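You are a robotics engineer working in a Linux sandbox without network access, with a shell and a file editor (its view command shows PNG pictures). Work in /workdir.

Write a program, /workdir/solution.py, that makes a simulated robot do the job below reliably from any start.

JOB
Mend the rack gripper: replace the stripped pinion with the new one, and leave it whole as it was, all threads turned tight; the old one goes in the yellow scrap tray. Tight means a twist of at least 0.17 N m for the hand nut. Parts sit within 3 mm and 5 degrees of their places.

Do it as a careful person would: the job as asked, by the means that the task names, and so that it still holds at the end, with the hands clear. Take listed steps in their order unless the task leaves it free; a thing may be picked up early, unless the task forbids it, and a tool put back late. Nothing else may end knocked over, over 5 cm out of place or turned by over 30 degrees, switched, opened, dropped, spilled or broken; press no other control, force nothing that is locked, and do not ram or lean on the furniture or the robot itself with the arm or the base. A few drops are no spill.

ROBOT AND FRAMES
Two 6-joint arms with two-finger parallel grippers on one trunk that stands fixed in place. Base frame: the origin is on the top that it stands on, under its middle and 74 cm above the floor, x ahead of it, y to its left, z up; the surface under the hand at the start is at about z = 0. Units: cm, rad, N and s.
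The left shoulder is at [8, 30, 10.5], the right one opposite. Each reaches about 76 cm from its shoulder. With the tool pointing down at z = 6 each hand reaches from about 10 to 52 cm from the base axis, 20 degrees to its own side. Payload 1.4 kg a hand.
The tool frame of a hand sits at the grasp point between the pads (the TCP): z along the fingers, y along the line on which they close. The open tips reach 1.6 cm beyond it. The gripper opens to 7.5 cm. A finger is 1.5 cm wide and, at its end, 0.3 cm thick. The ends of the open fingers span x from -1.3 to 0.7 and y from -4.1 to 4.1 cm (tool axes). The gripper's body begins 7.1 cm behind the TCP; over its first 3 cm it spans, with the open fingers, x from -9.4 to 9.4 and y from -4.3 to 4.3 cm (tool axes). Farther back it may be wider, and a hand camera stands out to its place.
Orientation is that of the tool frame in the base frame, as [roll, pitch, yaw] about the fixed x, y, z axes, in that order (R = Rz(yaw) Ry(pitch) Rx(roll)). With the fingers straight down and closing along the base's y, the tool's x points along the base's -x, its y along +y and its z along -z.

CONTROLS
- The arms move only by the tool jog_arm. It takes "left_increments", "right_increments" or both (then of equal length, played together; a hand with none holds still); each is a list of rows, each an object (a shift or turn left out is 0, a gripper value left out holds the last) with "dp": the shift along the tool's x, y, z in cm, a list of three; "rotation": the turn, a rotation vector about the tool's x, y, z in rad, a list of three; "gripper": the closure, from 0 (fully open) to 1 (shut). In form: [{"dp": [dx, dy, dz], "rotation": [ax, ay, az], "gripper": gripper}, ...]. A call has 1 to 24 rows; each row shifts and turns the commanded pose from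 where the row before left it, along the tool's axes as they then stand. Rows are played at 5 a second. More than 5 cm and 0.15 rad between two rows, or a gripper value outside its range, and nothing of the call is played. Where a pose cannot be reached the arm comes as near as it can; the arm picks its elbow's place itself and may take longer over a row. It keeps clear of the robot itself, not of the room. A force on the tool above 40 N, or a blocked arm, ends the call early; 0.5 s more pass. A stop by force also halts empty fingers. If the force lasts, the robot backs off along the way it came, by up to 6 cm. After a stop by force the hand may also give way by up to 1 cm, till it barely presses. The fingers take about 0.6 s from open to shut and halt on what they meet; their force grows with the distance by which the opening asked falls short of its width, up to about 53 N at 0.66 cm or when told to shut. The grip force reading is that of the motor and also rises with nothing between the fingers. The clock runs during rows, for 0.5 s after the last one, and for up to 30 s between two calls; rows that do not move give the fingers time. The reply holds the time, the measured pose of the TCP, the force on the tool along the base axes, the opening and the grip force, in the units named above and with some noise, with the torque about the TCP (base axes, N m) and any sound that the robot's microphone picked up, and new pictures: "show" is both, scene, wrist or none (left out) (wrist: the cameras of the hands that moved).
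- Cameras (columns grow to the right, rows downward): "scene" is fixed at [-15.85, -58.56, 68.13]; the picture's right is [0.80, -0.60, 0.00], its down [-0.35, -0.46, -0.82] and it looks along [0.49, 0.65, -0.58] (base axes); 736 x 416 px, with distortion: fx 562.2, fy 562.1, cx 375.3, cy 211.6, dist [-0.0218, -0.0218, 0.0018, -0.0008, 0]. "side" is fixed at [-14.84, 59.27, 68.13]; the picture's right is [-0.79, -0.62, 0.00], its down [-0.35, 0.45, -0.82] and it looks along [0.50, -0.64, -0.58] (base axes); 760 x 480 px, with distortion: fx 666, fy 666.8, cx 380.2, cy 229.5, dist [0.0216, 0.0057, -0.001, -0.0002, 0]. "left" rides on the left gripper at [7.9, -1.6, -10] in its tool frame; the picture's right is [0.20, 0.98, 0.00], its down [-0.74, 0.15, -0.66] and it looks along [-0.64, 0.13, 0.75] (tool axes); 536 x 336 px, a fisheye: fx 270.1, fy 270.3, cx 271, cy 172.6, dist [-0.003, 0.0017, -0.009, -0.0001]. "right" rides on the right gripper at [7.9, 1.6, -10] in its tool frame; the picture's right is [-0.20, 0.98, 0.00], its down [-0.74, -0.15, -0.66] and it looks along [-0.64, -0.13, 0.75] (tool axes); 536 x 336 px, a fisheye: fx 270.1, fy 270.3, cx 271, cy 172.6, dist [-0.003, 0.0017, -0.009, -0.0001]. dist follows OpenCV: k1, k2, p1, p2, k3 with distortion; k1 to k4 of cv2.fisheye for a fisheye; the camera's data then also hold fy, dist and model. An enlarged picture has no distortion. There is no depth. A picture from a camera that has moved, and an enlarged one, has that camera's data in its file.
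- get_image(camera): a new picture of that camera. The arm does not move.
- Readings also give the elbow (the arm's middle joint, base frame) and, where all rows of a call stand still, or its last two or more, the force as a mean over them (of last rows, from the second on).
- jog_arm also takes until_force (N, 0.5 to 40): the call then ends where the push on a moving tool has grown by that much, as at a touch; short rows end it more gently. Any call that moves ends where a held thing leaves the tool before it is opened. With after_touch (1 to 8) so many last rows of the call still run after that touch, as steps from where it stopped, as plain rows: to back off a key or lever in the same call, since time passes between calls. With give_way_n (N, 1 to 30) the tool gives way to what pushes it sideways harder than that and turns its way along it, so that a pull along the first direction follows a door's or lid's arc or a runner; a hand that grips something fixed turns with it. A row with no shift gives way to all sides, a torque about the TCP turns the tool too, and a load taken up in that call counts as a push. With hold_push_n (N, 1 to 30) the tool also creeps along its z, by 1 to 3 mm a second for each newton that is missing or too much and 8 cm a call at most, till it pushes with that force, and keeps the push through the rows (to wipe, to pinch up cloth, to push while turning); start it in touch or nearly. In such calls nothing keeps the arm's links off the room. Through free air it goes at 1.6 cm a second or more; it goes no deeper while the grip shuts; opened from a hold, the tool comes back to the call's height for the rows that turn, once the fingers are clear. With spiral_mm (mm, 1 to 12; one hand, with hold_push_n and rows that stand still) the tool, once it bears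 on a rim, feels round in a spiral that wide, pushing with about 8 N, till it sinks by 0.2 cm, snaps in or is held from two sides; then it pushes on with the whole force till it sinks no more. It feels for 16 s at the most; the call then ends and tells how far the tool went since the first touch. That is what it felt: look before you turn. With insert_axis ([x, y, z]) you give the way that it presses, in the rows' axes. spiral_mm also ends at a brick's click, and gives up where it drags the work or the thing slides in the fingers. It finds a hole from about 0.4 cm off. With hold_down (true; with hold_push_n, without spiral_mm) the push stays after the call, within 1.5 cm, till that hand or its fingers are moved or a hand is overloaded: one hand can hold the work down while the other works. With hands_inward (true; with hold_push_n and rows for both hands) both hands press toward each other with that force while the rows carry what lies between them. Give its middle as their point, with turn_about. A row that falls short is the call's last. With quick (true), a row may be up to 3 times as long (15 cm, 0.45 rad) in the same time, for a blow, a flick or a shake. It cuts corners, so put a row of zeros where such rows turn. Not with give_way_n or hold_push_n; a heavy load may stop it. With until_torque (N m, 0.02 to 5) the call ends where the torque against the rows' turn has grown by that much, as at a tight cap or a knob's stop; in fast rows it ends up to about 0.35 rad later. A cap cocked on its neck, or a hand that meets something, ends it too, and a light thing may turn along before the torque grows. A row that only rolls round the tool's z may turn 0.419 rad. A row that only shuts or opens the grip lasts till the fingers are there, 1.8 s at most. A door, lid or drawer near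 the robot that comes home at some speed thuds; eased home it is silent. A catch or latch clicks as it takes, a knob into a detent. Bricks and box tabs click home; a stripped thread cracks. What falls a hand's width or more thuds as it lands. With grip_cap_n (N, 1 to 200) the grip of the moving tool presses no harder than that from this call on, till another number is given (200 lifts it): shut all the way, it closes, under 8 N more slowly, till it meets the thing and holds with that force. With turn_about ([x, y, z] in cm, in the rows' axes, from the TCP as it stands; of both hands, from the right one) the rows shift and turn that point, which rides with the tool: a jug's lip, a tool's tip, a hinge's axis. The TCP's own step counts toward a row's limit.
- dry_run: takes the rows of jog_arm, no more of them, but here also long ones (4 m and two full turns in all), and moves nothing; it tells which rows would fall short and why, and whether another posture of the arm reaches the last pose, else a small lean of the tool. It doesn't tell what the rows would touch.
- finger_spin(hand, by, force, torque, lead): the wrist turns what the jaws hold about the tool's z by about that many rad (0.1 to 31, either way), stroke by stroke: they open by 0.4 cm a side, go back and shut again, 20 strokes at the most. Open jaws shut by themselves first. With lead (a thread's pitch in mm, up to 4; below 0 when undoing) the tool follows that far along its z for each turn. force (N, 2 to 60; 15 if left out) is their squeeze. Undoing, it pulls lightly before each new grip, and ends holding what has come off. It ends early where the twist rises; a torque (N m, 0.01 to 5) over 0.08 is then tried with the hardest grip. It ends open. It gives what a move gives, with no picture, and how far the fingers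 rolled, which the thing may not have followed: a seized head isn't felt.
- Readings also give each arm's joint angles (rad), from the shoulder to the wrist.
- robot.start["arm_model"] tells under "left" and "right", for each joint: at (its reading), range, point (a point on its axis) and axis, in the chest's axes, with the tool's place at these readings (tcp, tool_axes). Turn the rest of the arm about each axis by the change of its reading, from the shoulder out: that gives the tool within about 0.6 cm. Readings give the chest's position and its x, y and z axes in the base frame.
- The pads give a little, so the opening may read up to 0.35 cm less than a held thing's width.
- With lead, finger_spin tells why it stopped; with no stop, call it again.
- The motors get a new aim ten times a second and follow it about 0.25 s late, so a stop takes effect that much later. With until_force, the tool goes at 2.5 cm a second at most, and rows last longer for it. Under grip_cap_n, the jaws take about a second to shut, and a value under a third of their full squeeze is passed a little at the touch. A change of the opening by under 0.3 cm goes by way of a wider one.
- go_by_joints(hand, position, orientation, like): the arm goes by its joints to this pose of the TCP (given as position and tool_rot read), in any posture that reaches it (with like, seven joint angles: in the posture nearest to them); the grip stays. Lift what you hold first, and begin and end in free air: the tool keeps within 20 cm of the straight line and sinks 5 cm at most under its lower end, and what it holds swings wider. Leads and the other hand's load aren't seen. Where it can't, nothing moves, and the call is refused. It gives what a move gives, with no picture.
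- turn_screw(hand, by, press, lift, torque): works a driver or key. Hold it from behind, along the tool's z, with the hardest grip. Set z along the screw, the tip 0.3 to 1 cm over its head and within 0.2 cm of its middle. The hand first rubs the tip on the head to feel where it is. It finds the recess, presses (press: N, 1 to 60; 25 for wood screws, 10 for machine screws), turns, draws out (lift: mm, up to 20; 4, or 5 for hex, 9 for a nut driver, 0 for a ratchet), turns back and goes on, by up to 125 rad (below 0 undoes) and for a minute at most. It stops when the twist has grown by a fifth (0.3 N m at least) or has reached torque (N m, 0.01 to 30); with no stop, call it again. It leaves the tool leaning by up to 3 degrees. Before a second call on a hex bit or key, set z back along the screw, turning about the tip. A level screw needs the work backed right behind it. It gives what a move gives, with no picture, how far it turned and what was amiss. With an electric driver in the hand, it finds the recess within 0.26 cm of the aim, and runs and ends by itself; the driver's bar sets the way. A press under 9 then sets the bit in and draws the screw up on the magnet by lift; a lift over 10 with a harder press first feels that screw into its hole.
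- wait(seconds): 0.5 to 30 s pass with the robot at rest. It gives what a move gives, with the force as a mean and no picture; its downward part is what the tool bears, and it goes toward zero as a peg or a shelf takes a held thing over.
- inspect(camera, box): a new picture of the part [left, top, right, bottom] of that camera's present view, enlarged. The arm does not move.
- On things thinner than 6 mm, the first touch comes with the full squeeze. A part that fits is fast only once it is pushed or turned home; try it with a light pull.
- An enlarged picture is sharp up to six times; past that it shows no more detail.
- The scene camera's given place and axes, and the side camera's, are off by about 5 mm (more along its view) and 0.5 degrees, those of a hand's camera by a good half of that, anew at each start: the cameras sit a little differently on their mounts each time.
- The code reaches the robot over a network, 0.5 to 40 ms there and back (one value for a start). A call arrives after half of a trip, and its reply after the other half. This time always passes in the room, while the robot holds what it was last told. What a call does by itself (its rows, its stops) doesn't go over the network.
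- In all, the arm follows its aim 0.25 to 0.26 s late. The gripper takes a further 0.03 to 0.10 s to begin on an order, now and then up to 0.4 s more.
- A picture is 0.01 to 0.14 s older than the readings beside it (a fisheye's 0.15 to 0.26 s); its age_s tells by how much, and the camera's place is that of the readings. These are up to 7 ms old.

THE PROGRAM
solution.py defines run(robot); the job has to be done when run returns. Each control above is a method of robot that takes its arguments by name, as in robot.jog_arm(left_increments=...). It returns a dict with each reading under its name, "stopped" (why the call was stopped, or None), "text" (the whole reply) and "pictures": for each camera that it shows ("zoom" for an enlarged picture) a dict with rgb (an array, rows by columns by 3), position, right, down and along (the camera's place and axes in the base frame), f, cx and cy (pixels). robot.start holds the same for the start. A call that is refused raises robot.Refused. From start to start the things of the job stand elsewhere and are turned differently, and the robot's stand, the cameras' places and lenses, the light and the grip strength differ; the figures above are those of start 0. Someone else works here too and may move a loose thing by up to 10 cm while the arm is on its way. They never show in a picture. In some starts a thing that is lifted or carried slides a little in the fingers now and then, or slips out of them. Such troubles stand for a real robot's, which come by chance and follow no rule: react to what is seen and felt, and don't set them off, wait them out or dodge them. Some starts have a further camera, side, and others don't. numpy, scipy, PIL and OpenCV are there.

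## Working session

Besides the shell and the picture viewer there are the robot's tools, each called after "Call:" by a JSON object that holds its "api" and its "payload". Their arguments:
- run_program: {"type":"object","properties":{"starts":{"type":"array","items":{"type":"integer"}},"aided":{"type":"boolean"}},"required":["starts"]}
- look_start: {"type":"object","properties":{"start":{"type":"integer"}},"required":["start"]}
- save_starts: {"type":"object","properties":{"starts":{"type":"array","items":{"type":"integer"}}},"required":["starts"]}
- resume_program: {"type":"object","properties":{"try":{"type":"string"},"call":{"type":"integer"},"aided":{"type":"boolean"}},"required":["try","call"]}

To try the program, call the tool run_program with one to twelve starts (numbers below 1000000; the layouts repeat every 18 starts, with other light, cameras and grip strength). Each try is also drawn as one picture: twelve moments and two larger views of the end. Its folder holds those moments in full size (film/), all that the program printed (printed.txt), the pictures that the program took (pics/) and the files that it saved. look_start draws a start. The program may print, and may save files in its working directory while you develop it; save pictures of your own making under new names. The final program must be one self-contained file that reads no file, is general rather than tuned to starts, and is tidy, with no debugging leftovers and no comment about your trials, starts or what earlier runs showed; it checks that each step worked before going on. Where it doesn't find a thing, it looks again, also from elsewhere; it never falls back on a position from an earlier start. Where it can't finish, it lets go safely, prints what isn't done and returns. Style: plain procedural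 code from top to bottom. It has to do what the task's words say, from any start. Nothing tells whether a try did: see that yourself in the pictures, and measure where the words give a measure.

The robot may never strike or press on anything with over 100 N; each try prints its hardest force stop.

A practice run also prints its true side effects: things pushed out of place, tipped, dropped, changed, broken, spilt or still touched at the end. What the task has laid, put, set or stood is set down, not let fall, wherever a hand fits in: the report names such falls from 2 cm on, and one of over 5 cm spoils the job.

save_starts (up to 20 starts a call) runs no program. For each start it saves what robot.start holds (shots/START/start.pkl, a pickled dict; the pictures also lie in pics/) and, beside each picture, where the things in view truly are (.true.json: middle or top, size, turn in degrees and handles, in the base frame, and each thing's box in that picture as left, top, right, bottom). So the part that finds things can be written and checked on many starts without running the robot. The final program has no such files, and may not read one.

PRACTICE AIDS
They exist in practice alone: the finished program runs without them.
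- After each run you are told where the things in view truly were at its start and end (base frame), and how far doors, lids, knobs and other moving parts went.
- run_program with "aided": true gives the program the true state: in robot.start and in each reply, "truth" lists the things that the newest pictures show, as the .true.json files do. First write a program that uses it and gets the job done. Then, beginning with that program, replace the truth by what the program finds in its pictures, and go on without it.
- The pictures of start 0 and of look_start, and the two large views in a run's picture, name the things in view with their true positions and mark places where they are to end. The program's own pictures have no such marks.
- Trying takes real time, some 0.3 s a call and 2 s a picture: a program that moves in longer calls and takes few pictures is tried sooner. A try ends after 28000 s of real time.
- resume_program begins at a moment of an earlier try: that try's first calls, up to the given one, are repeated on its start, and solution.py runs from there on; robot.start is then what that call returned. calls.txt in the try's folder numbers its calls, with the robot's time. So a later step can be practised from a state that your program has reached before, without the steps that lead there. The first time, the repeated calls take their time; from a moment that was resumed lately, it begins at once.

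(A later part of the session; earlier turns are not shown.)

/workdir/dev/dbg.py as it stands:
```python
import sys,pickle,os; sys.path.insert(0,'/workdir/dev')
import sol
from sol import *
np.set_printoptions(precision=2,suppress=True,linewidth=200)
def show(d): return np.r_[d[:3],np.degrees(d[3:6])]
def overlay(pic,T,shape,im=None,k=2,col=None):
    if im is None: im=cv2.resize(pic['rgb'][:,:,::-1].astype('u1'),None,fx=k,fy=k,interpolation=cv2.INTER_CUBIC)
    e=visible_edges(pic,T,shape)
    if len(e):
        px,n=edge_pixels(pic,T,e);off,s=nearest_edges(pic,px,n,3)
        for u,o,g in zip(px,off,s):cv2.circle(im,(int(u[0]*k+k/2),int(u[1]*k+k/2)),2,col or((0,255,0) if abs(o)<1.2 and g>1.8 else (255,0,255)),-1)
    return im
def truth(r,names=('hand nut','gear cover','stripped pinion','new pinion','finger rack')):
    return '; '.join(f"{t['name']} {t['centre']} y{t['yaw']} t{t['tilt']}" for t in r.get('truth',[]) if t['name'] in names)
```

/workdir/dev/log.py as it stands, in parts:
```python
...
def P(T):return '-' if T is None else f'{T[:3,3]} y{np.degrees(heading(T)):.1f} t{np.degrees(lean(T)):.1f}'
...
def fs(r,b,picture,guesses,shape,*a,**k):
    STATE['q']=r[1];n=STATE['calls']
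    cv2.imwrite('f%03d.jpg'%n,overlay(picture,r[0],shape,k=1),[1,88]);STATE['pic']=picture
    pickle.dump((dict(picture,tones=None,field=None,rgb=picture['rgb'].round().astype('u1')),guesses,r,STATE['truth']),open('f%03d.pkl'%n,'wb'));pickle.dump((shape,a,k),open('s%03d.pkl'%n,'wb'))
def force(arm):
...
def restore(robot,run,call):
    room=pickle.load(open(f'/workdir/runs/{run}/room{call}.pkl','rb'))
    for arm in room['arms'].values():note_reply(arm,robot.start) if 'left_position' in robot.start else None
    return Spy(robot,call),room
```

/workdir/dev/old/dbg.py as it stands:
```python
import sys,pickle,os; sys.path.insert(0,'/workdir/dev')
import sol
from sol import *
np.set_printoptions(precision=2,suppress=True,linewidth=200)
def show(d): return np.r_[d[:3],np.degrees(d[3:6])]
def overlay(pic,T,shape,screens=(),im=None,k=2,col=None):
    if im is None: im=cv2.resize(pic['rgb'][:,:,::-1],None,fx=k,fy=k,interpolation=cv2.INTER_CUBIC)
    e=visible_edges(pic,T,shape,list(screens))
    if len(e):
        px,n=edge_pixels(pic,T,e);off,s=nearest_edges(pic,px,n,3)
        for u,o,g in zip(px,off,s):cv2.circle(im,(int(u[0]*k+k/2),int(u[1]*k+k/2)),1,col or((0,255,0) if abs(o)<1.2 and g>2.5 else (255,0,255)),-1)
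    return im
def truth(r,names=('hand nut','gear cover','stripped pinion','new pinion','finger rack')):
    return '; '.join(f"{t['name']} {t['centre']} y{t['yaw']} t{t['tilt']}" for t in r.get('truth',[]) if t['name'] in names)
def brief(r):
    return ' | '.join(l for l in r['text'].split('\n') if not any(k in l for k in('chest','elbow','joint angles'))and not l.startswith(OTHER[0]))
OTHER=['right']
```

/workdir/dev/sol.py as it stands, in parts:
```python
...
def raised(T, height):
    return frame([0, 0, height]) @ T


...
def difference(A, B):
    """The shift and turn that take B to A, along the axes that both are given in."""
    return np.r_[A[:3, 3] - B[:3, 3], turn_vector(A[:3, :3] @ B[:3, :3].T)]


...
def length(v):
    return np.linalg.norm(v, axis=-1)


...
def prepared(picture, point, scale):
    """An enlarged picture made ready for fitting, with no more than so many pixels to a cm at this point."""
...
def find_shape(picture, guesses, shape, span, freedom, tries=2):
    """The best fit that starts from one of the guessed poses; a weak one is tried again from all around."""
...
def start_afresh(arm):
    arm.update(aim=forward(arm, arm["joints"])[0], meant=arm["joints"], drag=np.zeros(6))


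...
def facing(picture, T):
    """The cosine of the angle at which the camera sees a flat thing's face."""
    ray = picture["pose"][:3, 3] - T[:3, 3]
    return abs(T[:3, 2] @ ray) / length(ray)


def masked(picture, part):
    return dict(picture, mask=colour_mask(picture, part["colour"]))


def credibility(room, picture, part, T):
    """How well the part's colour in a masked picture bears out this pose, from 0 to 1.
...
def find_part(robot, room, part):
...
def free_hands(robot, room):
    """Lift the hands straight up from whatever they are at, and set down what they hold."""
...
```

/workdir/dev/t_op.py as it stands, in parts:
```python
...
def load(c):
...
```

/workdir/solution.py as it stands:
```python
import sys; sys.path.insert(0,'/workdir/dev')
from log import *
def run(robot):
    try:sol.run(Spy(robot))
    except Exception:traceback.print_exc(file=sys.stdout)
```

```bash
cd /workdir && cp dev/old/v27/sol.py solution.py; grep ===== runs/038_start119/log.txt; cat dev/p4_arms.py; cat dev/drive_drop.py; cat dev/drive_take.py
```

```text
 23    33 ===== survey  real 62
 68   145 ===== take_off near nut real 218
112   255 ===== take_off far nut real 365
136   288 ===== take_off cover real 404
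170   345 ===== scrap stripped pinion real 465
229   448 ===== fit_in new pinion real 575
262   491 ===== fit_in cover real 640
310   608 ===== fit_nut far nut real 812
361   726 ===== fit_nut near nut real 1034
364   732 ===== square_racks  real 1041
365   738 ===== clear_hands  real 1045
# ---------------------------------------------------------------- arms

def tool_reading(reply, hand):
    return frame(reply[hand + "_position"], Rotation.from_euler("xyz", reply[hand + "_tool_rot"]).as_matrix())


def new_arm(start, hand):
    """An arm's model and state.

    "joints" and "aim" are in the motors' terms; the true joint angles differ from theirs by "offsets". "mount" is
    the camera's pose in the tool's frame, and "hold" that of the "held" part. It failed at the "refused" poses.
    """
    model = start["arm_model"][hand]
    chest = frame(start["chest position"], nearest_rotation(np.array(start["chest axes"]).T))
    axes = np.array(model["axis"])[JOINTS] @ chest[:3, :3].T
    arm = {"hand": hand, "rest": np.array(model["at"])[JOINTS], "range": np.array(model["range"])[JOINTS],
           "axes": axes / length(axes)[:, None], "pivots": carry(chest, np.array(model["point"])[JOINTS]),
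           "tool": chest @ frame(model["tcp"], nearest_rotation(np.array(model["tool_axes"]).T)),
           "offsets": np.zeros(6), "mount": inverse(tool_reading(start, hand)) @ camera_pose(start["pictures"][hand]),
           "held": None, "hold": None, "refused": [], "mounted": False, "calibrated": False}
    note_reply(arm, start)
    start_afresh(arm)
    return arm


def start_afresh(arm):
    arm.update(aim=forward(arm, arm["joints"])[0], meant=arm["joints"], drag=np.zeros(6))


def note_reply(arm, reply):
    hand = arm["hand"]
    joints = np.array(reply[hand + "_joint angles"])[JOINTS]
    finer = solve_joints(arm, tool_reading(reply, hand), joints)
    arm.update(joints=joints if finer is None else finer, opening=reply[hand + "_opening"])
    return reply


def forward(arm, joints):
    """The tool's pose at these joint angles, and its Jacobian."""
    T, axes, pivots = np.eye(4), [], []
    for axis, pivot, R in zip(arm["axes"], arm["pivots"], turn(arm["axes"] * (joints - arm["rest"])[:, None])):
        axes.append(T[:3, :3] @ axis)
        pivots.append(carry(T, pivot))
        T = T @ frame(pivot - R @ pivot, R)
    T = T @ arm["tool"]
    return T, np.c_[np.cross(axes, T[:3, 3] - pivots), axes].T


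def polar(arm, position):
    """The distance and bearing of a place from the arm's base."""
    x, y = position[:2] - arm["pivots"][0, :2]
    return np.hypot(x, y), np.arctan2(y, x)


def solve_joints(arm, T, joints=None):
    """Joint angles, elbow up, that put the tool at T; None if it is out of reach."""
    if joints is None:
        bearing = polar(arm, carry(T @ inverse(arm["tool"]), arm["pivots"][5]))[1]
        joints = np.array([bearing * np.sign(arm["axes"][0, 2]), 0.3, 1.6, 1.2, np.pi / 2,
                           wrap(heading(T) - bearing) * np.sign(arm["axes"][5, 2])])
    for _ in range(14):
        pose, J = forward(arm, joints)
        miss = difference(T, pose)
        if np.abs(miss).max() < 2e-4:
            return joints
        step = np.linalg.lstsq(J, miss, rcond=None)[0]
        joints = joints + step * min(1, 0.5 / np.abs(step).max())
    return None


def true_pose(arm):
    return forward(arm, arm["joints"] + arm["offsets"])[0]


def meant_pose(arm):
    return forward(arm, arm["meant"] + arm["offsets"])[0]


def joints_for(arm, T, margin=0.04):
    """The motors' angles that truly put the tool at T; None if they cannot."""
    joints = solve_joints(arm, T)
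    if joints is None:
        return None
    joints = joints - arm["offsets"]
    return joints if np.all((joints > arm["range"][:, 0] + margin) & (joints < arm["range"][:, 1] - margin)) else None


def leaning_joints(arm, T):
    """The motors' angles for T, with the fingers leaning outward as far as the wrist needs it."""
    bearing, angle = polar(arm, T[:3, 3])[1], 0
    while angle < 1:
        joints = solve_joints(arm, displaced(T, angle * np.array([0, 0, 0, np.sin(bearing), -np.cos(bearing), 0])))
        excess = 0.15 if joints is None else joints[3] - arm["offsets"][3] - arm["range"][3, 1] + 0.02
        if excess <= 0:
            return np.clip(joints - arm["offsets"], arm["range"][:, 0] + 0.015, arm["range"][:, 1] - 0.015)
        angle += 0.6 * excess + 0.004
    raise NoWay(f"the {arm['hand']} hand cannot reach {np.round(T[:3, 3], 1)}")


def row(before, after):
    step = inverse(before) @ after
    return {"dp": step[:3, 3].tolist(), "rotation": turn_vector(step[:3, :3]).tolist()}


def play(robot, arm, way, opening=None, **options):
    """Lead the motors through a list of joint angles, one row for each, aiming ahead of each joint's friction.

    With an opening, the fingers go to it first. Notices when a held part has left the fingers.
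    """
    rows = [] if opening is None else [{"gripper": 1 - opening / 7.5}]
    for joints in way:
        arm["drag"] = np.clip(arm["drag"] + (joints - arm["meant"]) / 0.003, -1, 1)
        arm["meant"] = joints
        aimed = np.clip(joints + arm["drag"] * FRICTION, arm["range"][:, 0] + 0.014, arm["range"][:, 1] - 0.014)
        before, arm["aim"] = arm["aim"], forward(arm, aimed)[0]
        rows.append(row(before, arm["aim"]))
    for first in range(0, len(rows), 24):
        try:
            reply = robot.jog_arm(**{arm["hand"] + "_increments": rows[first:first + 24]}, quick=True, **options)
        except robot.Refused:
            start_afresh(arm)
            raise
        note_reply(arm, reply)
        short = "out of reach" in reply["text"]
        if short:
            arm["refused"].append(meant_pose(arm))
        if short or reply["stopped"]:
            start_afresh(arm)
        part = arm["held"]
        if part and arm["opening"] < part["squeezed"] + 0.25:
            part.update(pose=true_pose(arm) @ arm["hold"], lost=True)
            arm["held"] = None
            raise Trouble(f"the {part['name']} slipped out of the fingers")
        if reply["stopped"] and "until_torque" in options:
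            break
        if reply["stopped"] or (short and way):
            raise Trouble(f"the {arm['hand']} arm did not get there: {reply['stopped'] or 'out of reach'}")
    return reply


def correct_aim(arm, share):
    """In free air the motors' place tells where their aim lies; the next rows make up for its error."""
    told = forward(arm, arm["joints"] + arm["drag"] * FRICTION)[0]
    arm["aim"] = displaced(arm["aim"], share * difference(told, arm["aim"]))


def straight(arm, here, T, step, angle=0.15):
    """Joint angles along the straight way between two true poses, at most a step and an angle apart."""
    change = difference(T, here)
    count = int(max(length(change[:3]) / step, length(change[3:]) / angle)) + 1
    return [leaning_joints(arm, displaced(here, change * (k + 1) / count)) for k in range(count)]


def glide(robot, arm, T, step=0.4):
    way = straight(arm, meant_pose(arm), T, step)
    return play(robot, arm, way + way[-1:])


def shift_up(robot, arm, height, step=0.4):
    return glide(robot, arm, raised(meant_pose(arm), height), step)


def set_opening(robot, arm, opening, **options):
    return play(robot, arm, [], opening, **options)


def held_up(arm):
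    """How far the tool stays above the place that it is sent to."""
    return true_pose(arm)[2, 3] - meant_pose(arm)[2, 3]


import sys; sys.path.insert(0,'/workdir/dev')
from log import *
PLAN={'take_off near nut':.4,'take_off far nut':.5,'scrap stripped pinion':.6,'fit_in new pinion':.6,'fit_nut far nut':.5,'fit_nut near nut':.4}
class Dropper(Spy):
    def jog_arm(s,**k):
        call=Spy.__getattr__(s,'jog_arm')
        key=[n for n in k if n.endswith('increments')][0];arm=STATE['room']['arms'][key.split('_')[0]];step=STATE['step'];rows=k[key]
        if arm['held'] and step in s.plan and len(rows)>7 and 'dp' in rows[0] and sum(length(r['dp'][:2]) for r in rows)>5:
            share=s.plan.pop(step);way=np.cumsum([length(r['dp'][:2]) for r in rows]);n=int(np.searchsorted(way,share*way[-1]))
            part=arm['held'];rows=[dict(r) for r in rows[:n+2]]
            rows[max(len(rows)-3,0)]['gripper']=max(1-(part['width']+1)/7.5,0)
            call(**dict(k,**{key:rows}))
            r=call(**{key:[{'gripper':1-part['squeezed']/7.5}]});say('INJECTED drop of',part['name'],'share %.2f'%share,r[arm['hand']+'_position'])
            return dict(r,stopped='the held thing left the tool')
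        return call(**k)
def run(robot):
    spy=Dropper(robot);rng=np.random.default_rng(int(robot.start['pictures']['scene']['rgb'].sum()))
    spy.plan={k:(rng.uniform(0.05,0.7) if k[0] in 'ts' else rng.uniform(0.3,1)) for k,p in PLAN.items() if rng.random()<p}
    if rng.random()<.5 and 'side' in robot.start['pictures']:
        spy.start=dict(robot.start,pictures={k:v for k,v in robot.start['pictures'].items() if k!='side'});print('no side camera')
    try:sol.run(spy)
    except Exception:traceback.print_exc(file=sys.stdout)
import sys; sys.path.insert(0,'/workdir/dev')
from log import *
def run(robot):
    robot=Spy(robot)
    try:
        room=sol.new_room(robot.start)
        near,far,cover,old,new=room['parts']
        sol.attempt(robot,room,sol.survey)
        def step(robot,room,part):
            arm=sol.worker(room)
            sol.take(robot,room,part,arm)
            sol.set_down(robot,room,arm,sol.free_spot(robot,room,part,[arm]))
        print(sol.attempt(robot,room,step,new))
    except Exception:traceback.print_exc(file=sys.stdout)
```

```bash
cd /workdir && cat dev/p5_ways.py; cat dev/p0_head.py; sed -n 1,200p dev/p2_shapes.py
```

```text
# ---------------------------------------------------------------- ways through the room

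def part_points(part):
    return carry(part["pose"], part["outline"])


def at_housing(room, place, margin=0.0):
    return footprint(place[:2], room["housing"], (5.6 + margin, 8.6 + margin))


def cell_index(points):
    return np.clip(np.round((points[..., :2] - GRID[0, 0]) / CELL).astype(int), 0, np.array(GRID.shape[:2]) - 1)


def ground(room, without=()):
    """How high things stand over each cell.

    Where no bare table was seen, a slope is taken to rise from the edge. A large patch of that kind ahead of the robot
    is taken for a steep board that faces it.
    """
    H, known = room["housing"], room["bare"].copy()
    heights = np.zeros(known.shape, np.float32)
    blocks = [((0, 0), (5.6, 8.6), 0.8), ((0, 0), (4.5, 7.7), DECK)]
    for side, shift in zip((1, -1), room["racks"]):
        blocks += [((side * STUD_X, 0), (0.4, 0.4), STUD_TOP), ((0, side * (FINGER_Y + shift)), (0.9, 0.75), RACK_TOP)]
    for middle, half, top in blocks:
        heights = np.maximum(heights, top * footprint(GRID, H @ frame([*middle, 0]), half))
    posts = [((0, 0), 5.3, 4.6), ((0, 0), 4.6, 6.5), ((0, 0), 3.8, 13)] + [((x, 0), 2.2, 40) for x in range(-13, 0, 2)]
    posts += [(arm["pivots"][0, :2], 5, 40) for arm in room["arms"].values()]
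    for middle, radius, top in posts:
        heights = np.maximum(heights, top * (length(GRID - middle) < radius))
    if room["tray"] is not None:
        away = length(GRID - room["tray"][:2, 3])
        heights = np.maximum(heights, np.where(away < 3.8, 0.4, 3.0) * (away < 8))
    for part in room["parts"]:
        if not part["lost"] and all(arm["held"] is not part for arm in room["arms"].values()):
            points = part_points(part)
            under = np.zeros(known.shape, np.uint8)
            cv2.fillConvexPoly(under, cv2.convexHull(cell_index(points)[:, ::-1].astype(np.int32)), 1)
            known |= widened(under, 1.2) > 0
            if all(part is not other for other in without):
                heights = np.maximum(heights, points[:, 2].max() * under)
    known |= widened(heights, 1.2) > 0
    inward = CELL * (cv2.distanceTransform((~known).astype(np.uint8), cv2.DIST_L2, 3) - 1)
    large = (widened(inward, 6) > 4) & ~known & (GRID[..., 0] > H[0, 3])
    board = np.minimum(2 * CELL * np.cumsum(large, 0), 27) * large
    return np.max([heights, 1.4 * inward, board], 0).astype(np.float32)


def over_bases(room, heights):
    """The heights with the room that the arms' foot plates need; a part may lie right beside one."""
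    plates = sum(footprint(GRID, frame(arm["pivots"][0]), (3.7, 10.1)) for arm in room["arms"].values())
    return np.maximum(heights, np.float32(6.5) * (plates > 0))


def widened(heights, margin):
    size = 2 * round(margin / CELL) + 1
    return cv2.dilate(heights, cv2.getStructuringElement(cv2.MORPH_ELLIPSE, (size, size)))


def depth_into(heights, T, points):
    """How far a pose has to rise for the points, given in its axes, to lie above the heights, or each of several."""
    points = carry(T, points)
    return (heights[(..., *cell_index(points).T)] - np.maximum(points[:, 2], 0)).max(-1)


def refusals(arm, T, tolerance):
    return sum(length(difference(T, pose) / tolerance) < 1 for pose in arm["refused"])


def best_pose(robot, room, arm, choices, part, need):
    """Of these pairs of a cost and a tool pose, the pose within reach that leaves the hand most room and a clear view.

    The room has to be at least need; below 0 it tells how deep the hand may seem to reach into other things.
    """
    heights = ground(room, [part])
    wider = {margin: widened(over_bases(room, heights), margin) for margin in (0.4, 0.8, 1.6, 2.4)}
    points = np.r_[hand_points(part["gape"]), np.linspace([2.5, 0, -1.5], arm["mount"][:3, 3], 8)]
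    rated, yaw = [], heading(meant_pose(arm))
    for cost, T in choices:
        kept = [margin for margin in wider if depth_into(wider[margin], T, points) < 0.02]
        margin = max(kept, default=min(-depth_into(heights, T, points), 0))
        radius, bearing = polar(arm, T[:3, 3])
        cost += (0.35 + 0.8 * max(16.5 - radius, 0)) * abs(wrap(heading(T) - bearing))
        cost += 3 * refusals(arm, T, [4, 4, 12, 0.25, 0.25, 0.25]) + 0.5 * abs(wrap(heading(T) - yaw))
        beyond_trunk = T[0, 3] < 10 and T[1, 3] * arm["pivots"][0, 1] < 0
        if margin >= need and not beyond_trunk:
            rated.append((cost - max(margin, 0) - 4 * min(margin, 0), T))
    reachable = (T for _, T in sorted(rated, key=lambda pair: pair[0])
                 if joints_for(arm, T) is not None and joints_for(arm, raised(T, 3.2), 0.02) is not None)
    possible = (T for T in islice(reachable, 10) if has_way(room, arm, raised(T, 2)))
    best = next(possible, None)
    if best is None or polar(arm, best[:3, 3])[0] > 19:
        return best
    return next((T for T in chain([best], possible) if clear_of_body(robot, room, arm, T)), best)


def swing(arm, T, timing, bulge):
    """Poses from the present one to T that swing round the arm's base, by up to bulge farther out halfway.

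    The hand turns in the first half of the way at timing 0, in the second at 1, and else all along.
    """
    ends = []
    for pose in (meant_pose(arm), T):
        radius, bearing = polar(arm, pose[:3, 3])
        tilt = turn_vector(inverse(downward([0, 0, 0], heading(pose)))[:3, :3] @ pose[:3, :3])
        ends.append(np.array([radius, bearing, wrap(heading(pose) - bearing), pose[2, 3], *tilt]))
    change = np.abs(ends[1] - ends[0])
    span = np.hypot(change[0] + 2 * abs(bulge), change[1] * max(ends[0][0], ends[1][0]))
    count = int(max(span, (15 if timing in (0, 1) else 10) * length(change[[2, 4, 5]]))) + 2
    poses = []
    for share in np.linspace(0, 1, count):
        radius, bearing, _, height, *tilt = ends[0] + share * (ends[1] - ends[0])
        radius = np.clip(radius + bulge * np.sin(np.pi * share), min(radius, 19), max(radius, 40))
        roll = ends[0][2] + np.clip(2 * share - timing if timing in (0, 1) else share, 0, 1) * (ends[1][2] - ends[0][2])
        place = arm["pivots"][0, :2] + radius * np.array([np.cos(bearing), np.sin(bearing)])
        poses.append(downward([*place, height], bearing + roll) @ frame(rotation=turn(tilt)))
    return poses


def way_to(room, arm, T):
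    """Joint angles that take the hand up, over or around whatever stands in its way, and down to T.

    At each point it keeps the widest margin that does not force it very high. It may start too near to a post.
    """
    here = meant_pose(arm)
    change = difference(T, here)
    if length(change[:2]) < 1.5 and length(change[3:]) < 0.3:
        stages = [here, raised(T, -change[2]), T] if change[2] < -2 else [here, T]
        return [joints for before, after in zip(stages, stages[1:]) for joints in straight(arm, before, after, 1.5)]
    heights = np.maximum(over_bases(room, ground(room)) + 1.5, 5)
    heights = np.array([widened(heights, margin) for margin in (4, 2.8, 1.6, 0.8)])
    points = hand_points(arm["opening"])
    if arm["held"]:
        points = np.r_[points, carry(arm["hold"], arm["held"]["outline"])]
    routes = []
    for timing, bulge in product((0.5, 0, 1), (0, -8, 8)):
        poses = swing(arm, T, timing, bulge)
        levels = np.array([pose[2, 3] + depth_into(heights, pose, points) for pose in poses])
        tight = (levels[:, :-1] > 16).sum(1)
        levels = levels[np.arange(len(poses)), tight]
        if levels[0] > 24:
            levels[:3] = np.minimum(levels[:3], here[2, 3])
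        cost = levels.max() + 2 * tight.max() + 0.4 * tight.sum() + (timing != 0.5) + 3 * (bulge != 0)
        routes.append((cost + 1000 * (levels.max() > 24), poses, maximum_filter1d(levels, 7)))
    _, poses, levels = min(routes, key=lambda route: route[0])
    if levels.max() > 24:
        raise NoWay(f"the {arm['hand']} hand has no clear way to {np.round(T[:3, 3], 1)}")
    levels = np.maximum(levels, np.minimum(here[2, 3], T[2, 3]))
    levels = np.minimum(np.maximum.accumulate(np.maximum(levels, here[2, 3] - np.arange(len(levels)))),
                        np.maximum.accumulate(np.maximum(levels[::-1], T[2, 3] - np.arange(len(levels))))[::-1])
    poses = [raised(pose, level - pose[2, 3]) for pose, level in zip(poses, levels)]
    way = straight(arm, here, poses[0], 2)
    way.append(way[-1])
    for before, after in zip(poses[::2], poses[2::2] + poses[-1:]):
        way += straight(arm, before, after, 3.5, 0.3)
    return way + way[-1:] + straight(arm, poses[-1], T, 2)


def has_way(room, arm, T):
    """Tells whether the hand can get to T, and rise from there."""
    with suppress(NoWay):
        return bool(way_to(room, arm, T) and straight(arm, T, raised(T, 13 - T[2, 3]), 2))
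    return False


def clear_of_body(robot, room, arm, T):
    """Ask whether the robot's own body lets the hand get to T, a little nearer to the arm's base, and up again."""
    bearing = polar(arm, T[:3, 3])[1]
    nearer = frame([-0.6 * np.cos(bearing), -0.6 * np.sin(bearing), 0]) @ T
    with suppress(NoWay, robot.Refused):
        there, back = way_to(room, arm, raised(T, 2)), straight(arm, T, raised(T, 13 - T[2, 3]), 3)
        way = there[::len(there) // 16 + 1] + [there[-1], leaning_joints(arm, nearer)] + back
        poses = [arm["aim"]] + [forward(arm, joints)[0] for joints in way]
        reply = robot.dry_run(**{arm["hand"] + "_increments": list(map(row, poses, poses[1:]))})
        return "fall short" not in reply["text"]
    return False


def travel(robot, room, arm, T):
    way = way_to(room, arm, T)
    play(robot, arm, way + way[-1:])
    correct_aim(arm, 0.7)


def arrive(robot, room, arm, T):
    """Go to the true pose T and come down onto it with every joint from the same side each time."""
    joints = leaning_joints(arm, T)
    fall = np.linalg.solve(forward(arm, joints)[1], [0, 0, 1, 0, 0, 0])
    sway = np.array([0.012, 0, 0, 0, -0.022, 0.022])
    landing = [joints + height * fall + share * sway
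               for height, share in ((0.7, 1), (0.7, 1), (0.55, 0.6), (0.35, 0.25), (0.15, 0), (0, 0), (0, 0), (0, 0))]
    play(robot, arm, way_to(room, arm, raised(T, 0.7))[:-1] + landing)
    correct_aim(arm, 0.8)


def open_clear(robot, room, arm, opening):
    """Set the empty fingers; among the housing's parts they are lifted before they spread."""
    place = meant_pose(arm)[:3, 3]
    if opening > arm["opening"] + 0.3 and at_housing(room, place) and place[2] < 12:
        shift_up(robot, arm, 12.2 - place[2], 1.5)
    if abs(opening - arm["opening"]) > 0.1:
        set_opening(robot, arm, opening)


def rest_pose(arm):
    return downward(arm["pivots"][0] * [1, 1.05, 0] + [19, 0, 15], 0)


def over_housing(room, arm, roll=0.0):
    place = room["housing"][:3, 3] + [0, 0, 13]
    return downward(place, polar(arm, place)[1] + roll)


def withdraw(robot, room, arm):
    if length(meant_pose(arm)[:3, 3] - rest_pose(arm)[:3, 3]) > 3:
        travel(robot, room, arm, rest_pose(arm))


def go_to_look(robot, room, arm, place, swerve=0.0):
    """Hold the hand high, so that its camera sees the place beyond the fingertips."""
    radius, bearing = polar(arm, place)
    stand = np.clip(radius - 4, 20, 32)
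    bearing = np.clip(bearing + swerve, -1.3, 1.3)
    position = np.array([*(arm["pivots"][0, :2] + stand * np.array([np.cos(bearing), np.sin(bearing)])), 15.5])
    back = position + [-8 * np.cos(bearing), -8 * np.sin(bearing), 10]
    yaw = bearing + np.clip(wrap(np.arctan2(*(place[:2] - back[:2])[::-1]) - bearing), -1.8, 1.8)
    tilt = np.clip(np.arctan2(length(place[:2] - back[:2]), 25) - 0.45, 0, 0.5)
    travel(robot, room, arm, downward(position, yaw) @ frame(rotation=turn([0, -tilt, 0])))


"""Replace the stripped pinion of the rack gripper.

Lengths are in cm. A pose is a 4 x 4 matrix in the base frame. The housing's origin is on the table under its pin,
with x along the studs; a loose part's origin is the middle of its foot.
"""
from contextlib import suppress
from itertools import chain, islice, product

import cv2
import numpy as np
from scipy.ndimage import gaussian_filter1d, maximum_filter1d
from scipy.optimize import least_squares
from scipy.spatial import ConvexHull
from scipy.spatial.transform import Rotation

TIP = 1.6
JOINTS = [0, 1, 3, 4, 5, 6]
FRICTION = np.array([0.004, 0.01, 0.005, 0.006, 0.007, 0.007])

FLOOR, DECK, PIN_TOP, STUD_TOP, RACK_TOP = 4.1, 5.15, 5.6, 7.2, 9.9
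STUD_X, FINGER_Y = 3.3, 5.67
TEETH, TOOTH_PITCH, PITCH_RADIUS = 14, 0.2 * np.pi, 1.4
THREAD_LEAD, THREAD_LENGTH = 0.1 / (2 * np.pi), 0.6
MOST_LEAN, GOOD_FIT = 0.63, 0.45

YAWS = np.arange(TEETH) * 2 * np.pi / TEETH
CELL = 0.4
GRID = np.stack(np.meshgrid(np.arange(-14, 58, CELL), np.arange(-58, 58, CELL), indexing="ij"), -1)


class Trouble(Exception):
    """A step did not work; it may be tried again."""


class NoWay(Trouble):
    """A move cannot be planned; nothing has moved."""


class Unseen(Trouble):
    """A thing was looked for from everywhere, in vain."""


# ---------------------------------------------------------------- shapes of the things

def body_shape():
    edges = [rectangle(4.4, 7.6, DECK), rectangle(4.4, 7.6, 3.6, 0.5), rectangle(2.32, 7.23, DECK),
             rectangle(5.52, 8.58, 0.56, 0.5)]
    edges += [circle(x, 0, STUD_TOP, 0.2, 8) for x in (-STUD_X, STUD_X)]
    solids = [block((-4.4, 4.4), (-7.6, 7.6), (3.6, FLOOR))]
    for side in (-1, 1):
        solids += [block((side * 2.32, side * 4.4), (-7.6, 7.6), (3.6, DECK)),
                   block((-4.4, 4.4), (side * 7.23, side * 7.6), (3.6, DECK))]
    return np.vstack(edges), solids


def rack_shape(teeth=True):
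    """The rack on the +x side, with its finger at +y and a gap between two teeth at y = 0."""
    edges = [segment((x, y, 5.6), (x, y, 9.6), 0.4) for x in (-0.865, 0.865) for y in (5.17, 6.38)]
    edges += [segment((x, 5.4, 9.86), (x, 6.2, 9.86)) for x in (-0.865, 0.865)]
    edges.append(segment((-0.6, 6.38, 9.86), (0.6, 6.38, 9.86)))
    if teeth:
        edges.append(segment((1.75, -2.8, 5.14), (2.25, -2.8, 5.14), 0.15))
        edges += [segment((1.25, y + side * 0.066, 5.14), (1.69, y + side * 0.223, 5.14), 0.22)
                  for y in (np.arange(-4, 6) + 0.5) * TOOTH_PITCH for side in (-1, 1)]
    solids = [block((-0.865, 0.865), (5.17, 6.38), (FLOOR, 9.86)), block((-0.75, 0.75), (4.95, 5.3), (7.4, 9.7))]
    return np.vstack(edges), solids


def nut_shape():
    edges = [circle(0, 0, 1.3, 1.172, 48), circle(0, 0, 1.3, 0.336, 20), circle(0, 0, 0.44, 1.2, 48),
             circle(0, 0, 0, 0.7, 30), circle(0, 0, 0, 0.336, 20)]
    return np.vstack(edges), [drum(0, 0, (0.44, 1.3), 1.19), drum(0, 0, (0, 0.44), 0.7)]


def cover_shape():
    """The cover is clear, so it hides nothing."""
    edges = [rectangle(4.39, 2.795, z) for z in (0.02, 0.78)]
    edges += [circle(x, 0, z, radius, count) for z in (0.02, 0.78)
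              for x, radius, count in ((-STUD_X, 0.37, 12), (0, 0.88, 24), (STUD_X, 0.37, 12))]
    return np.vstack(edges), []


def hub_shape():
    edges = [circle(0, 0, 2.4, 0.7, 30), circle(0, 0, 2.4, 0.333, 20), circle(0, 0, 2.3, 0.8, 30),
             circle(0, 0, 0, 0.333, 20)]
    return np.vstack(edges), [drum(0, 0, (0, 1), 1.66), np.r_[drum(0, 0, (0, 2.3), 0.8), drum(0, 0, [2.4], 0.7)]]


def pinion_shape():
    flank = [(1.2, 0.146), (1.4, 0.134), (1.58, 0.061)]
    tooth = [segment((a[0], side * a[1], z), (b[0], side * b[1], z), 0.1)
             for a, b in zip(flank, flank[1:]) for side in (-1, 1) for z in (0, 1)]
    tooth += [segment((1.6, -0.03, z), (1.6, 0.03, z)) for z in (0, 1)]
    return joined([hub_shape()] + [placed(upright([0, 0, 0], yaw), (np.vstack(tooth), [])) for yaw in YAWS])


def finger_shape(opening):
    edges, solids = [], []
    for side in (-1, 1):
        at = np.array([0, side * opening / 2, 0])
        mirror = np.array([1, side, 1])
        for a, b in (((0.66, 0.243, 1.2), (0.666, 0.545, -0.5)), ((0.698, 0.655, -1.3), (0.707, 1.779, -4)),
                     ((-1.6, -0.047, 0), (-3.82, 0.069, -2.5)), ((0.49, 0.08, TIP), (0.49, 0.2, TIP))):
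            edges.append(segment(at + mirror * a, at + mirror * b, 0.06 if a[2] == TIP else 0.15))
        tip = np.r_[block((0.72, -0.7), (-0.03, 0.28), [1.68]), block((0.75, -2.7), (-0.03, 0.72), [-1.2])]
        root = np.r_[tip[4:], block((0.8, -8), (-0.03, 3.2), [-7])]
        solids += [at + mirror * tip, at + mirror * root]
    return np.vstack(edges), solids


def hand_points(opening):
    """Points on the underside of the fingers, the gripper's body and its camera (tool axes)."""
    half = opening / 2
    points = [block(np.linspace(0.7, back, 4), (-half - thick, half + thick, -half, half), [z])
              for z, back, thick in ((TIP, -0.6, 0.25), (0, -1.7, 0.5), (-1.3, -2.8, 0.7), (-2.6, -3.9, 1.2),
                                     (-4, -5.2, 1.8), (-5.5, -6.6, 2.2))]
    points += [block(np.linspace(-9.4, 1.5, 6), np.linspace(-5, 5, 5), [-7]), block((4, 6, 8, 9.6), (-3, 0, 3), [-8.5])]
    return np.vstack(points)


def new_part(name, colour, place):
    """A part with its place in the housing. It looks the same again after a turn by its period, if it is not round.

    The fingers open to its gape and grip it across its width, with their tips at grip above its foot. Each of its
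    round sides has a radius and two heights.
    """
    part = {"name": name, "colour": colour, "place": frame(place), "seated": True, "lost": False}
    if colour == "blue":
        part.update(shape=nut_shape(), outline=np.r_[drum(0, 0, (0.44, 1.3), 1.25), drum(0, 0, [0], 0.7)],
                    sides=[(1.2, 0.44, 1.3), (0.7, 0, 0.44)], width=2.25, gape=3.55, grip=0.25, period=0)
    elif colour == "tinted":
        part.update(shape=cover_shape(), outline=np.vstack([rectangle(4.4, 2.8, z, 0.8)[:, :3] for z in (0, 0.8)]),
                    sides=[], width=5.5, gape=6.25, grip=0.15, period=np.pi)
    else:
        part.update(shape=pinion_shape(), outline=np.r_[drum(0, 0, (0, 1), 1.6), drum(0, 0, [2.4], 0.8)],
                    sides=[(0.8, 1, 2.3)], width=1.5, gape=2.8, grip=1.3, period=2 * np.pi / TEETH)
    return dict(part, height=part["outline"][:, 2].max(), radius=length(part["outline"][:, :2]).max())
```

```bash
cd /workdir && cat > dev/drive_res.py <<'EOF'
import sys; sys.path.insert(0,'/workdir/dev')
from log import *
def run(robot):
    try:
        robot,room=restore(robot,'038_start119',112)
        for arm in room['arms'].values():start_afresh(arm)
        cover=room['parts'][2];arm=room['arms']['left']
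        cover.update(seated=False,lost=True,pose=raised(cover['pose'],2.8))
        STATE['room']=room
        sol.free_hands(robot,room)
        try:sol.find_part(robot,room,cover);print('found',P(cover['pose']))
        except Trouble as t:print(t)
    except Exception:traceback.print_exc(file=sys.stdout)
EOF
cp dev/drive_res.py solution.py
```

```text
(no output)
```

Call:
{"api": "resume_program", "payload": {"try": "037_start119", "call": 146, "aided": true}}

```text
start 119: the program ran to its end; ended at 419 s after 72 calls; force stops 0; side effects: none; picture: runs/039_start119/film.png
truly, at the start (base frame, cm): finger rack middle [29.7, 11.8, 7.0], turned -90.0 degrees; finger rack middle [28.3, 8.2, 7.0], turned 90.0 degrees; new pinion middle [28.7, -4.9, 1.2], turned -47.0 degrees; gear cover middle [29.0, 10.0, 5.6], turned -90.0 degrees; hand nut middle [25.7, 10.0, 6.6], turned -90.0 degrees; hand nut middle [32.3, 10.0, 6.6], turned -90.0 degrees; stripped pinion middle [29.0, 10.0, 5.3], turned -90.0 degrees; yellow scrap tray top [32.1, -17.1, 0.4], turned -56.0 degrees; leaflet middle [51.1, 23.1, 13.3], turned -97.0 degrees; scrap tray middle [32.1, -17.1, 1.5], turned -56.0 degrees; gripper housing middle [29.0, 10.0, 3.6], turned -90.0 degrees; parts bin middle [62.0, -42.0, 6.3], turned -94.0 degrees; steel parts dish middle [63.0, 60.0, 2.1], turned -90.0 degrees
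truly, at the end (base frame, cm): finger rack middle [29.7, 11.8, 7.0], turned -90.0 degrees; finger rack middle [28.3, 8.2, 7.0], turned 90.0 degrees; new pinion middle [28.7, -4.9, 1.2], turned -47.0 degrees; gear cover middle [29.0, 9.3, 7.2], turned -91.0 degrees; hand nut middle [19.5, 7.3, 0.7], turned -88.0 degrees; hand nut middle [18.5, 12.4, 0.7], turned -171.0 degrees; stripped pinion middle [29.0, 10.0, 5.3], turned -90.0 degrees; yellow scrap tray top [32.1, -17.1, 0.4], turned -56.0 degrees; gripper housing middle [29.0, 10.0, 3.6], turned -90.0 degrees; scrap tray middle [32.1, -17.1, 1.5], turned -56.0 degrees; leaflet middle [51.1, 23.1, 13.3], turned -97.0 degrees; parts bin middle [62.0, -42.0, 6.3], turned -94.0 degrees
found [30.03  9.05  7.03] y-1.1 t38.6
```

```bash
cd /workdir && cp dev/old/v27/sol.py solution.py; cut -c1-200 runs/039_start119/log.txt | grep -v "sight s"
```

```text
113   306 RACKS [29.7, 11.8, 7.0] y-90 t0; [28.3, 8.2, 7.0] y90 t0
113   306 THING leaflet [51.1, 23.1, 13.3] y-97 t0
113   306 THING scrap tray [32.1, -17.1, 1.5] y-56 t0
113   306 THING parts bin [62.0, -42.0, 6.3] y-94 t0
113   306 THING housing [29.0, 10.0, 3.6] y-90 t0
124   317     travel left [27.07 12.08 15.5 ] y-40.4 t180.0 err [ 0.02  0.16 -0.03 -0.15  0.02  0.63]
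127   318     noted False [27.96  4.33 -1.32] y89.7 t10.4 off place [-2.16 -5.16 -6.47]
127   318   sight left cover False q0.34 c0.06 [26.8  4.   0. ] y80.0 t0.0 true [29.0, 9.3, 7.2] y-91 t39
128   318   sight left cover False q0.00 c0.00 [ 41.2 -37.6   0. ] y-40.0 t0.0 true [29.0, 9.3, 7.2] y-91 t39
129   318   sight left cover False q0.00 c0.00 [ 46.8 -42.4   0. ] y-40.0 t0.0 true [29.0, 9.3, 7.2] y-91 t39
130   318     noted False [27.53 13.65  0.05] y-90.2 t10.4 off place [-2.59  4.16 -5.1 ]
130   318   sight left cover False q0.61 c0.04 [27.2 12.8  0. ] y-90.0 t0.0 true [29.0, 9.3, 7.2] y-91 t39
131   318   bearings q0.85 [-0.11 -0.07  0.05  0.35 -0.42  0.26] err [ 0.04  0.15 -0.06 -0.03  0.21  0.23]
132   318     noted False [29.66  8.88  5.17] y-1.1 t2.6 off place [-0.46 -0.61  0.02]
132   318   sight left cover False q0.29 c0.96 [30.12  9.49  5.15] y-0.0 t0.0 true [29.0, 9.3, 7.2] y-91 t39
133   318       best_fit q0.25 [31.39  8.74  6.11] y15.9 t26.5
133   318     noted False [31.39  8.74  6.11] y15.9 t26.5 off place [ 1.27 -0.75  0.96]
133   318   search left cover [29.2  6.4  1. ] False q0.25 [30.12  9.49  7.95] y-0.0 t0.0 False true [29.0, 9.3, 7.2] y-91 t39 5s
134   318       best_fit q0.30 [27.58  8.17  7.98] y-0.9 t3.7
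134   318       best_fit q0.29 [27.44  8.62  8.86] y-0.1 t0.3
134   318       best_fit q0.29 [27.44  8.62  8.86] y-0.1 t0.3
134   318     noted False [27.58  8.17  7.98] y-0.9 t3.7 off place [-2.55 -1.32  2.83]
134   318   search left cover [35.6  6.4  1. ] False q0.29 [30.12  9.49  7.95] y-0.0 t0.0 False true [29.0, 9.3, 7.2] y-91 t39 12s
135   318       best_fit q0.19 [27.96 11.54  6.91] y90.7 t2.4
135   318     noted False [27.96 11.54  6.91] y90.7 t2.4 off place [-2.16  2.05  1.76]
135   318   search left cover [27.2 12.4  1. ] False q0.19 [30.12  9.49  7.95] y-0.0 t0.0 False true [29.0, 9.3, 7.2] y-91 t39 9s
136   318       best_fit q0.19 [28.76  7.01  9.98] y85.3 t21.6
136   318     noted False [28.76  7.01  9.98] y85.3 t21.6 off place [-1.37 -2.48  4.83]
136   318   search left cover [26.4  0.8  1. ] False q0.19 [30.12  9.49  7.95] y-0.0 t0.0 False true [29.0, 9.3, 7.2] y-91 t39 7s
137   346     travel left [32.39 21.7  15.5 ] y-69.8 t173.9 err [ 0.06  0.04  0.24 -0.08 -0.52  0.02]
139   346   sight left cover False q0.00 c0.00 [ 17.6 -43.2   0. ] y-80.0 t0.0 true [29.0, 9.3, 7.2] y-91 t39
140   346   sight left cover False q0.20 c0.23 [  7.6 -21.6   0. ] y10.0 t0.0 true [29.0, 9.3, 7.2] y-91 t39
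141   346   sight left cover False q0.00 c0.00 [ 18.8 -49.6   0. ] y-90.0 t0.0 true [29.0, 9.3, 7.2] y-91 t39
142   346   sight left cover False q0.18 c0.56 [ 4.4 -2.8  0. ] y40.0 t0.0 true [29.0, 9.3, 7.2] y-91 t39
143   346   bearings q0.82 [ 0.1   0.21  0.02 -0.47  0.8  -0.23] err [ 0.06  0.05  0.24 -0.07 -0.52  0.02]
144   346     noted False [30.13  8.93  4.36] y-1.0 t11.1 off place [ 0.01 -0.56 -0.79]
144   346   sight left cover False q0.53 c0.07 [30.12  9.49  5.15] y-0.0 t0.0 true [29.0, 9.3, 7.2] y-91 t39
145   346       best_fit q0.04 [34.08  6.05  8.91] y95.5 t63.2
145   346     noted False [34.08  6.05  8.91] y95.5 t63.2 off place [ 3.96 -3.44  3.76]
145   346   search left cover [35.6 -0.   1. ] False q0.04 [30.12  9.49  7.95] y-0.0 t0.0 False true [29.0, 9.3, 7.2] y-91 t39 6s
146   346       best_fit q0.17 [30.63 15.32  9.31] y90.6 t30.3
146   346     noted False [30.63 15.32  9.31] y90.6 t30.3 off place [0.51 5.83 4.16]
146   346   search left cover [26.  12.8  1. ] False q0.17 [30.12  9.49  7.95] y-0.0 t0.0 False true [29.0, 9.3, 7.2] y-91 t39 7s
147   346       best_fit q0.17 [29.63 17.42  5.75] y0.1 t26.5
147   346     noted False [29.63 17.42  5.75] y0.1 t26.5 off place [-0.49  7.93  0.6 ]
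147   346   search left cover [34.4 12.8  1. ] False q0.17 [30.12  9.49  7.95] y-0.0 t0.0 False true [29.0, 9.3, 7.2] y-91 t39 7s
148   346       best_fit q0.11 [27.81 16.2   8.26] y119.2 t50.8
148   346     noted False [27.81 16.2   8.26] y119.2 t50.8 off place [-2.31  6.71  3.11]
148   346   search left cover [26.   4.4  1. ] False q0.11 [30.12  9.49  7.95] y-0.0 t0.0 False true [29.0, 9.3, 7.2] y-91 t39 9s
159   380     travel left [26.3  23.68 15.5 ] y-17.3 t180.0 err [ 0.02 -0.01 -0.   -0.08 -0.08 -0.31]
161   380   sight left cover False q0.00 c0.00 [ 57.2 -17.2   0. ] y30.0 t0.0 true [29.0, 9.3, 7.2] y-91 t39
162   380   sight left cover False q0.21 c0.21 [27.2  1.6  0. ] y-90.0 t0.0 true [29.0, 9.3, 7.2] y-91 t39
163   380     noted False [28.37 13.23  0.15] y-86.6 t20.3 off place [-1.75  3.74 -5.  ]
163   380   sight left cover False q0.53 c0.00 [27.2 13.2  0. ] y-90.0 t0.0 true [29.0, 9.3, 7.2] y-91 t39
164   380   sight left cover False q0.00 c0.08 [36.   0.8  0. ] y-90.0 t0.0 true [29.0, 9.3, 7.2] y-91 t39
165   380       best_fit q0.24 [29.73 10.25  5.79] y0.7 t44.2
165   380     noted False [29.73 10.25  5.79] y0.7 t44.2 off place [-0.39  0.76  0.64]
165   380   search left cover [27.2  5.2  1. ] False q0.24 [30.12  9.49  7.95] y-0.0 t0.0 False true [29.0, 9.3, 7.2] y-91 t39 5s
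166   380       best_fit q0.18 [28.4  12.38  5.93] y89.8 t21.4
166   380     noted False [28.4  12.38  5.93] y89.8 t21.4 off place [-1.72  2.89  0.78]
166   380   search left cover [27.2 11.6  1. ] False q0.18 [30.12  9.49  7.95] y-0.0 t0.0 False true [29.0, 9.3, 7.2] y-91 t39 9s
167   380       best_fit q0.24 [27.6  11.57  7.33] y0.1 t45.2
167   380     noted False [27.6  11.57  7.33] y0.1 t45.2 off place [-2.52  2.08  2.18]
167   380   search left cover [34.8  5.2  1. ] False q0.24 [30.12  9.49  7.95] y-0.0 t0.0 False true [29.0, 9.3, 7.2] y-91 t39 9s
168   380       best_fit q0.19 [27.58 16.59  6.07] y-1.0 t2.9
168   380     noted False [27.58 16.59  6.07] y-1.0 t2.9 off place [-2.54  7.1   0.92]
168   380   search left cover [32.4 15.2  1. ] False q0.19 [30.12  9.49  7.95] y-0.0 t0.0 False true [29.0, 9.3, 7.2] y-91 t39 10s
179   416     travel left [24.7   4.02 15.5 ] y-54.2 t171.1 err [ 0.12  0.2  -0.4   0.7   0.33  0.47]
181   416   sight left cover False q0.22 c0.02 [  7.2 -22.4   0. ] y10.0 t0.0 true [29.0, 9.3, 7.2] y-91 t39
182   416     noted False [27.33  5.15  0.36] y91.5 t6.3 off place [-2.79 -4.34 -4.79]
182   416   sight left cover False q0.42 c0.05 [27.6  4.4  0. ] y80.0 t0.0 true [29.0, 9.3, 7.2] y-91 t39
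183   416   sight left cover False q0.30 c0.68 [37.6  8.   0. ] y60.0 t0.0 true [29.0, 9.3, 7.2] y-91 t39
184   416       best_fit q0.48 [30.26  8.98  6.14] y-3.9 t35.7
184   416       best_fit q0.76 [30.03  9.05  7.03] y-1.1 t38.6
184   416     noted True [30.03  9.05  7.03] y-1.1 t38.6 off place [-0.09 -0.44  1.88]
184   416   search left cover [36.   8.4  1. ] True q0.76 [30.03  9.05  7.03] y-1.1 t38.6 False true [29.0, 9.3, 7.2] y-91 t39 10s
```

```bash
cd /workdir/dev && cat > t_tilt.py <<'EOF'
from dbg import *
import glob
d='/workdir/runs/039_start119/'
room=pickle.load(open('/workdir/runs/038_start119/room112.pkl','rb'));part=room['parts'][2];part['lost']=True;part['seated']=False
T=pickle.load(open(d+'f184.pkl','rb'))[2][0]
ims=[]
for n in (131,132,133,134,143,144,145,147,165,167,184):
    p,g,r,tru=pickle.load(open(d+'f%03d.pkl'%n,'rb'));p=prepared(p,T[:3,3],75)
    m=masked(p,part)
    T2,q=find_shape(p,[T],part['shape'],1,[1,1,1,.15,.15,.2])
    print(n,'facing %.2f q %.2f cred %.2f'%(facing(p,T),q,credibility(room,m,part,T2)),show(difference(T2,T)),p['rgb'].shape,'px/cm %.0f'%(p['f']/length(T[:3,3]-p['pose'][:3,3])))
    im=overlay(p,T2,part['shape'],k=1);im[m['mask']]=(im[m['mask']]*.7+[76,0,0]).astype('u1');im=cv2.resize(im,(400,400));cv2.putText(im,str(n),(4,16),0,.6,(0,255,255),2);ims.append(im)
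ims.append(ims[0]*0)
cv2.imwrite('/tmp/m.png',np.vstack([np.hstack(ims[i:i+4]) for i in range(0,12,4)]))
EOF
python3 t_tilt.py
```

```text
131 facing 0.47 q 0.78 cred 1.00 [ 0.02 -0.03 -0.07 -0.19 -0.31  0.05] (536, 536, 3) px/cm 24
132 facing 0.47 q 0.81 cred 1.00 [-0.01 -0.02  0.01  0.34 -0.74  0.31] (536, 536, 3) px/cm 42
133 facing 0.47 q 0.69 cred 1.00 [-0.01 -0.03 -0.03  0.04 -0.63  0.28] (536, 536, 3) px/cm 18
134 facing 0.47 q 0.73 cred 1.00 [-0.03 -0.02 -0.02  0.17 -0.66  0.29] (536, 536, 3) px/cm 21
143 facing 0.05 q 0.37 cred 0.01 [  1.41   4.48   3.74   2.5  -13.86  16.33] (536, 536, 3) px/cm 27
144 facing 0.04 q 0.54 cred 0.00 [ 0.79  4.3   3.54  2.79  2.39 -2.59] (536, 536, 3) px/cm 38
145 facing 0.04 q 0.20 cred 0.05 [  0.53   4.1    3.4    0.76  14.34 -17.17] (536, 536, 3) px/cm 25
147 facing 0.04 q 0.44 cred 0.02 [ 0.35  4.01  3.31  1.81  2.9  -3.24] (536, 536, 3) px/cm 16
165 facing 0.19 q 0.53 cred 0.38 [-0.08  0.17 -0.04 -0.44  0.89 -0.47] (536, 536, 3) px/cm 9
167 facing 0.19 q 0.53 cred 0.37 [-0.05  0.16  0.02 -0.28  0.78 -0.36] (536, 536, 3) px/cm 16
184 facing 0.60 q 0.76 cred 1.00 [ 0. -0. -0. -0. -0. -0.] (536, 536, 3) px/cm 17
```

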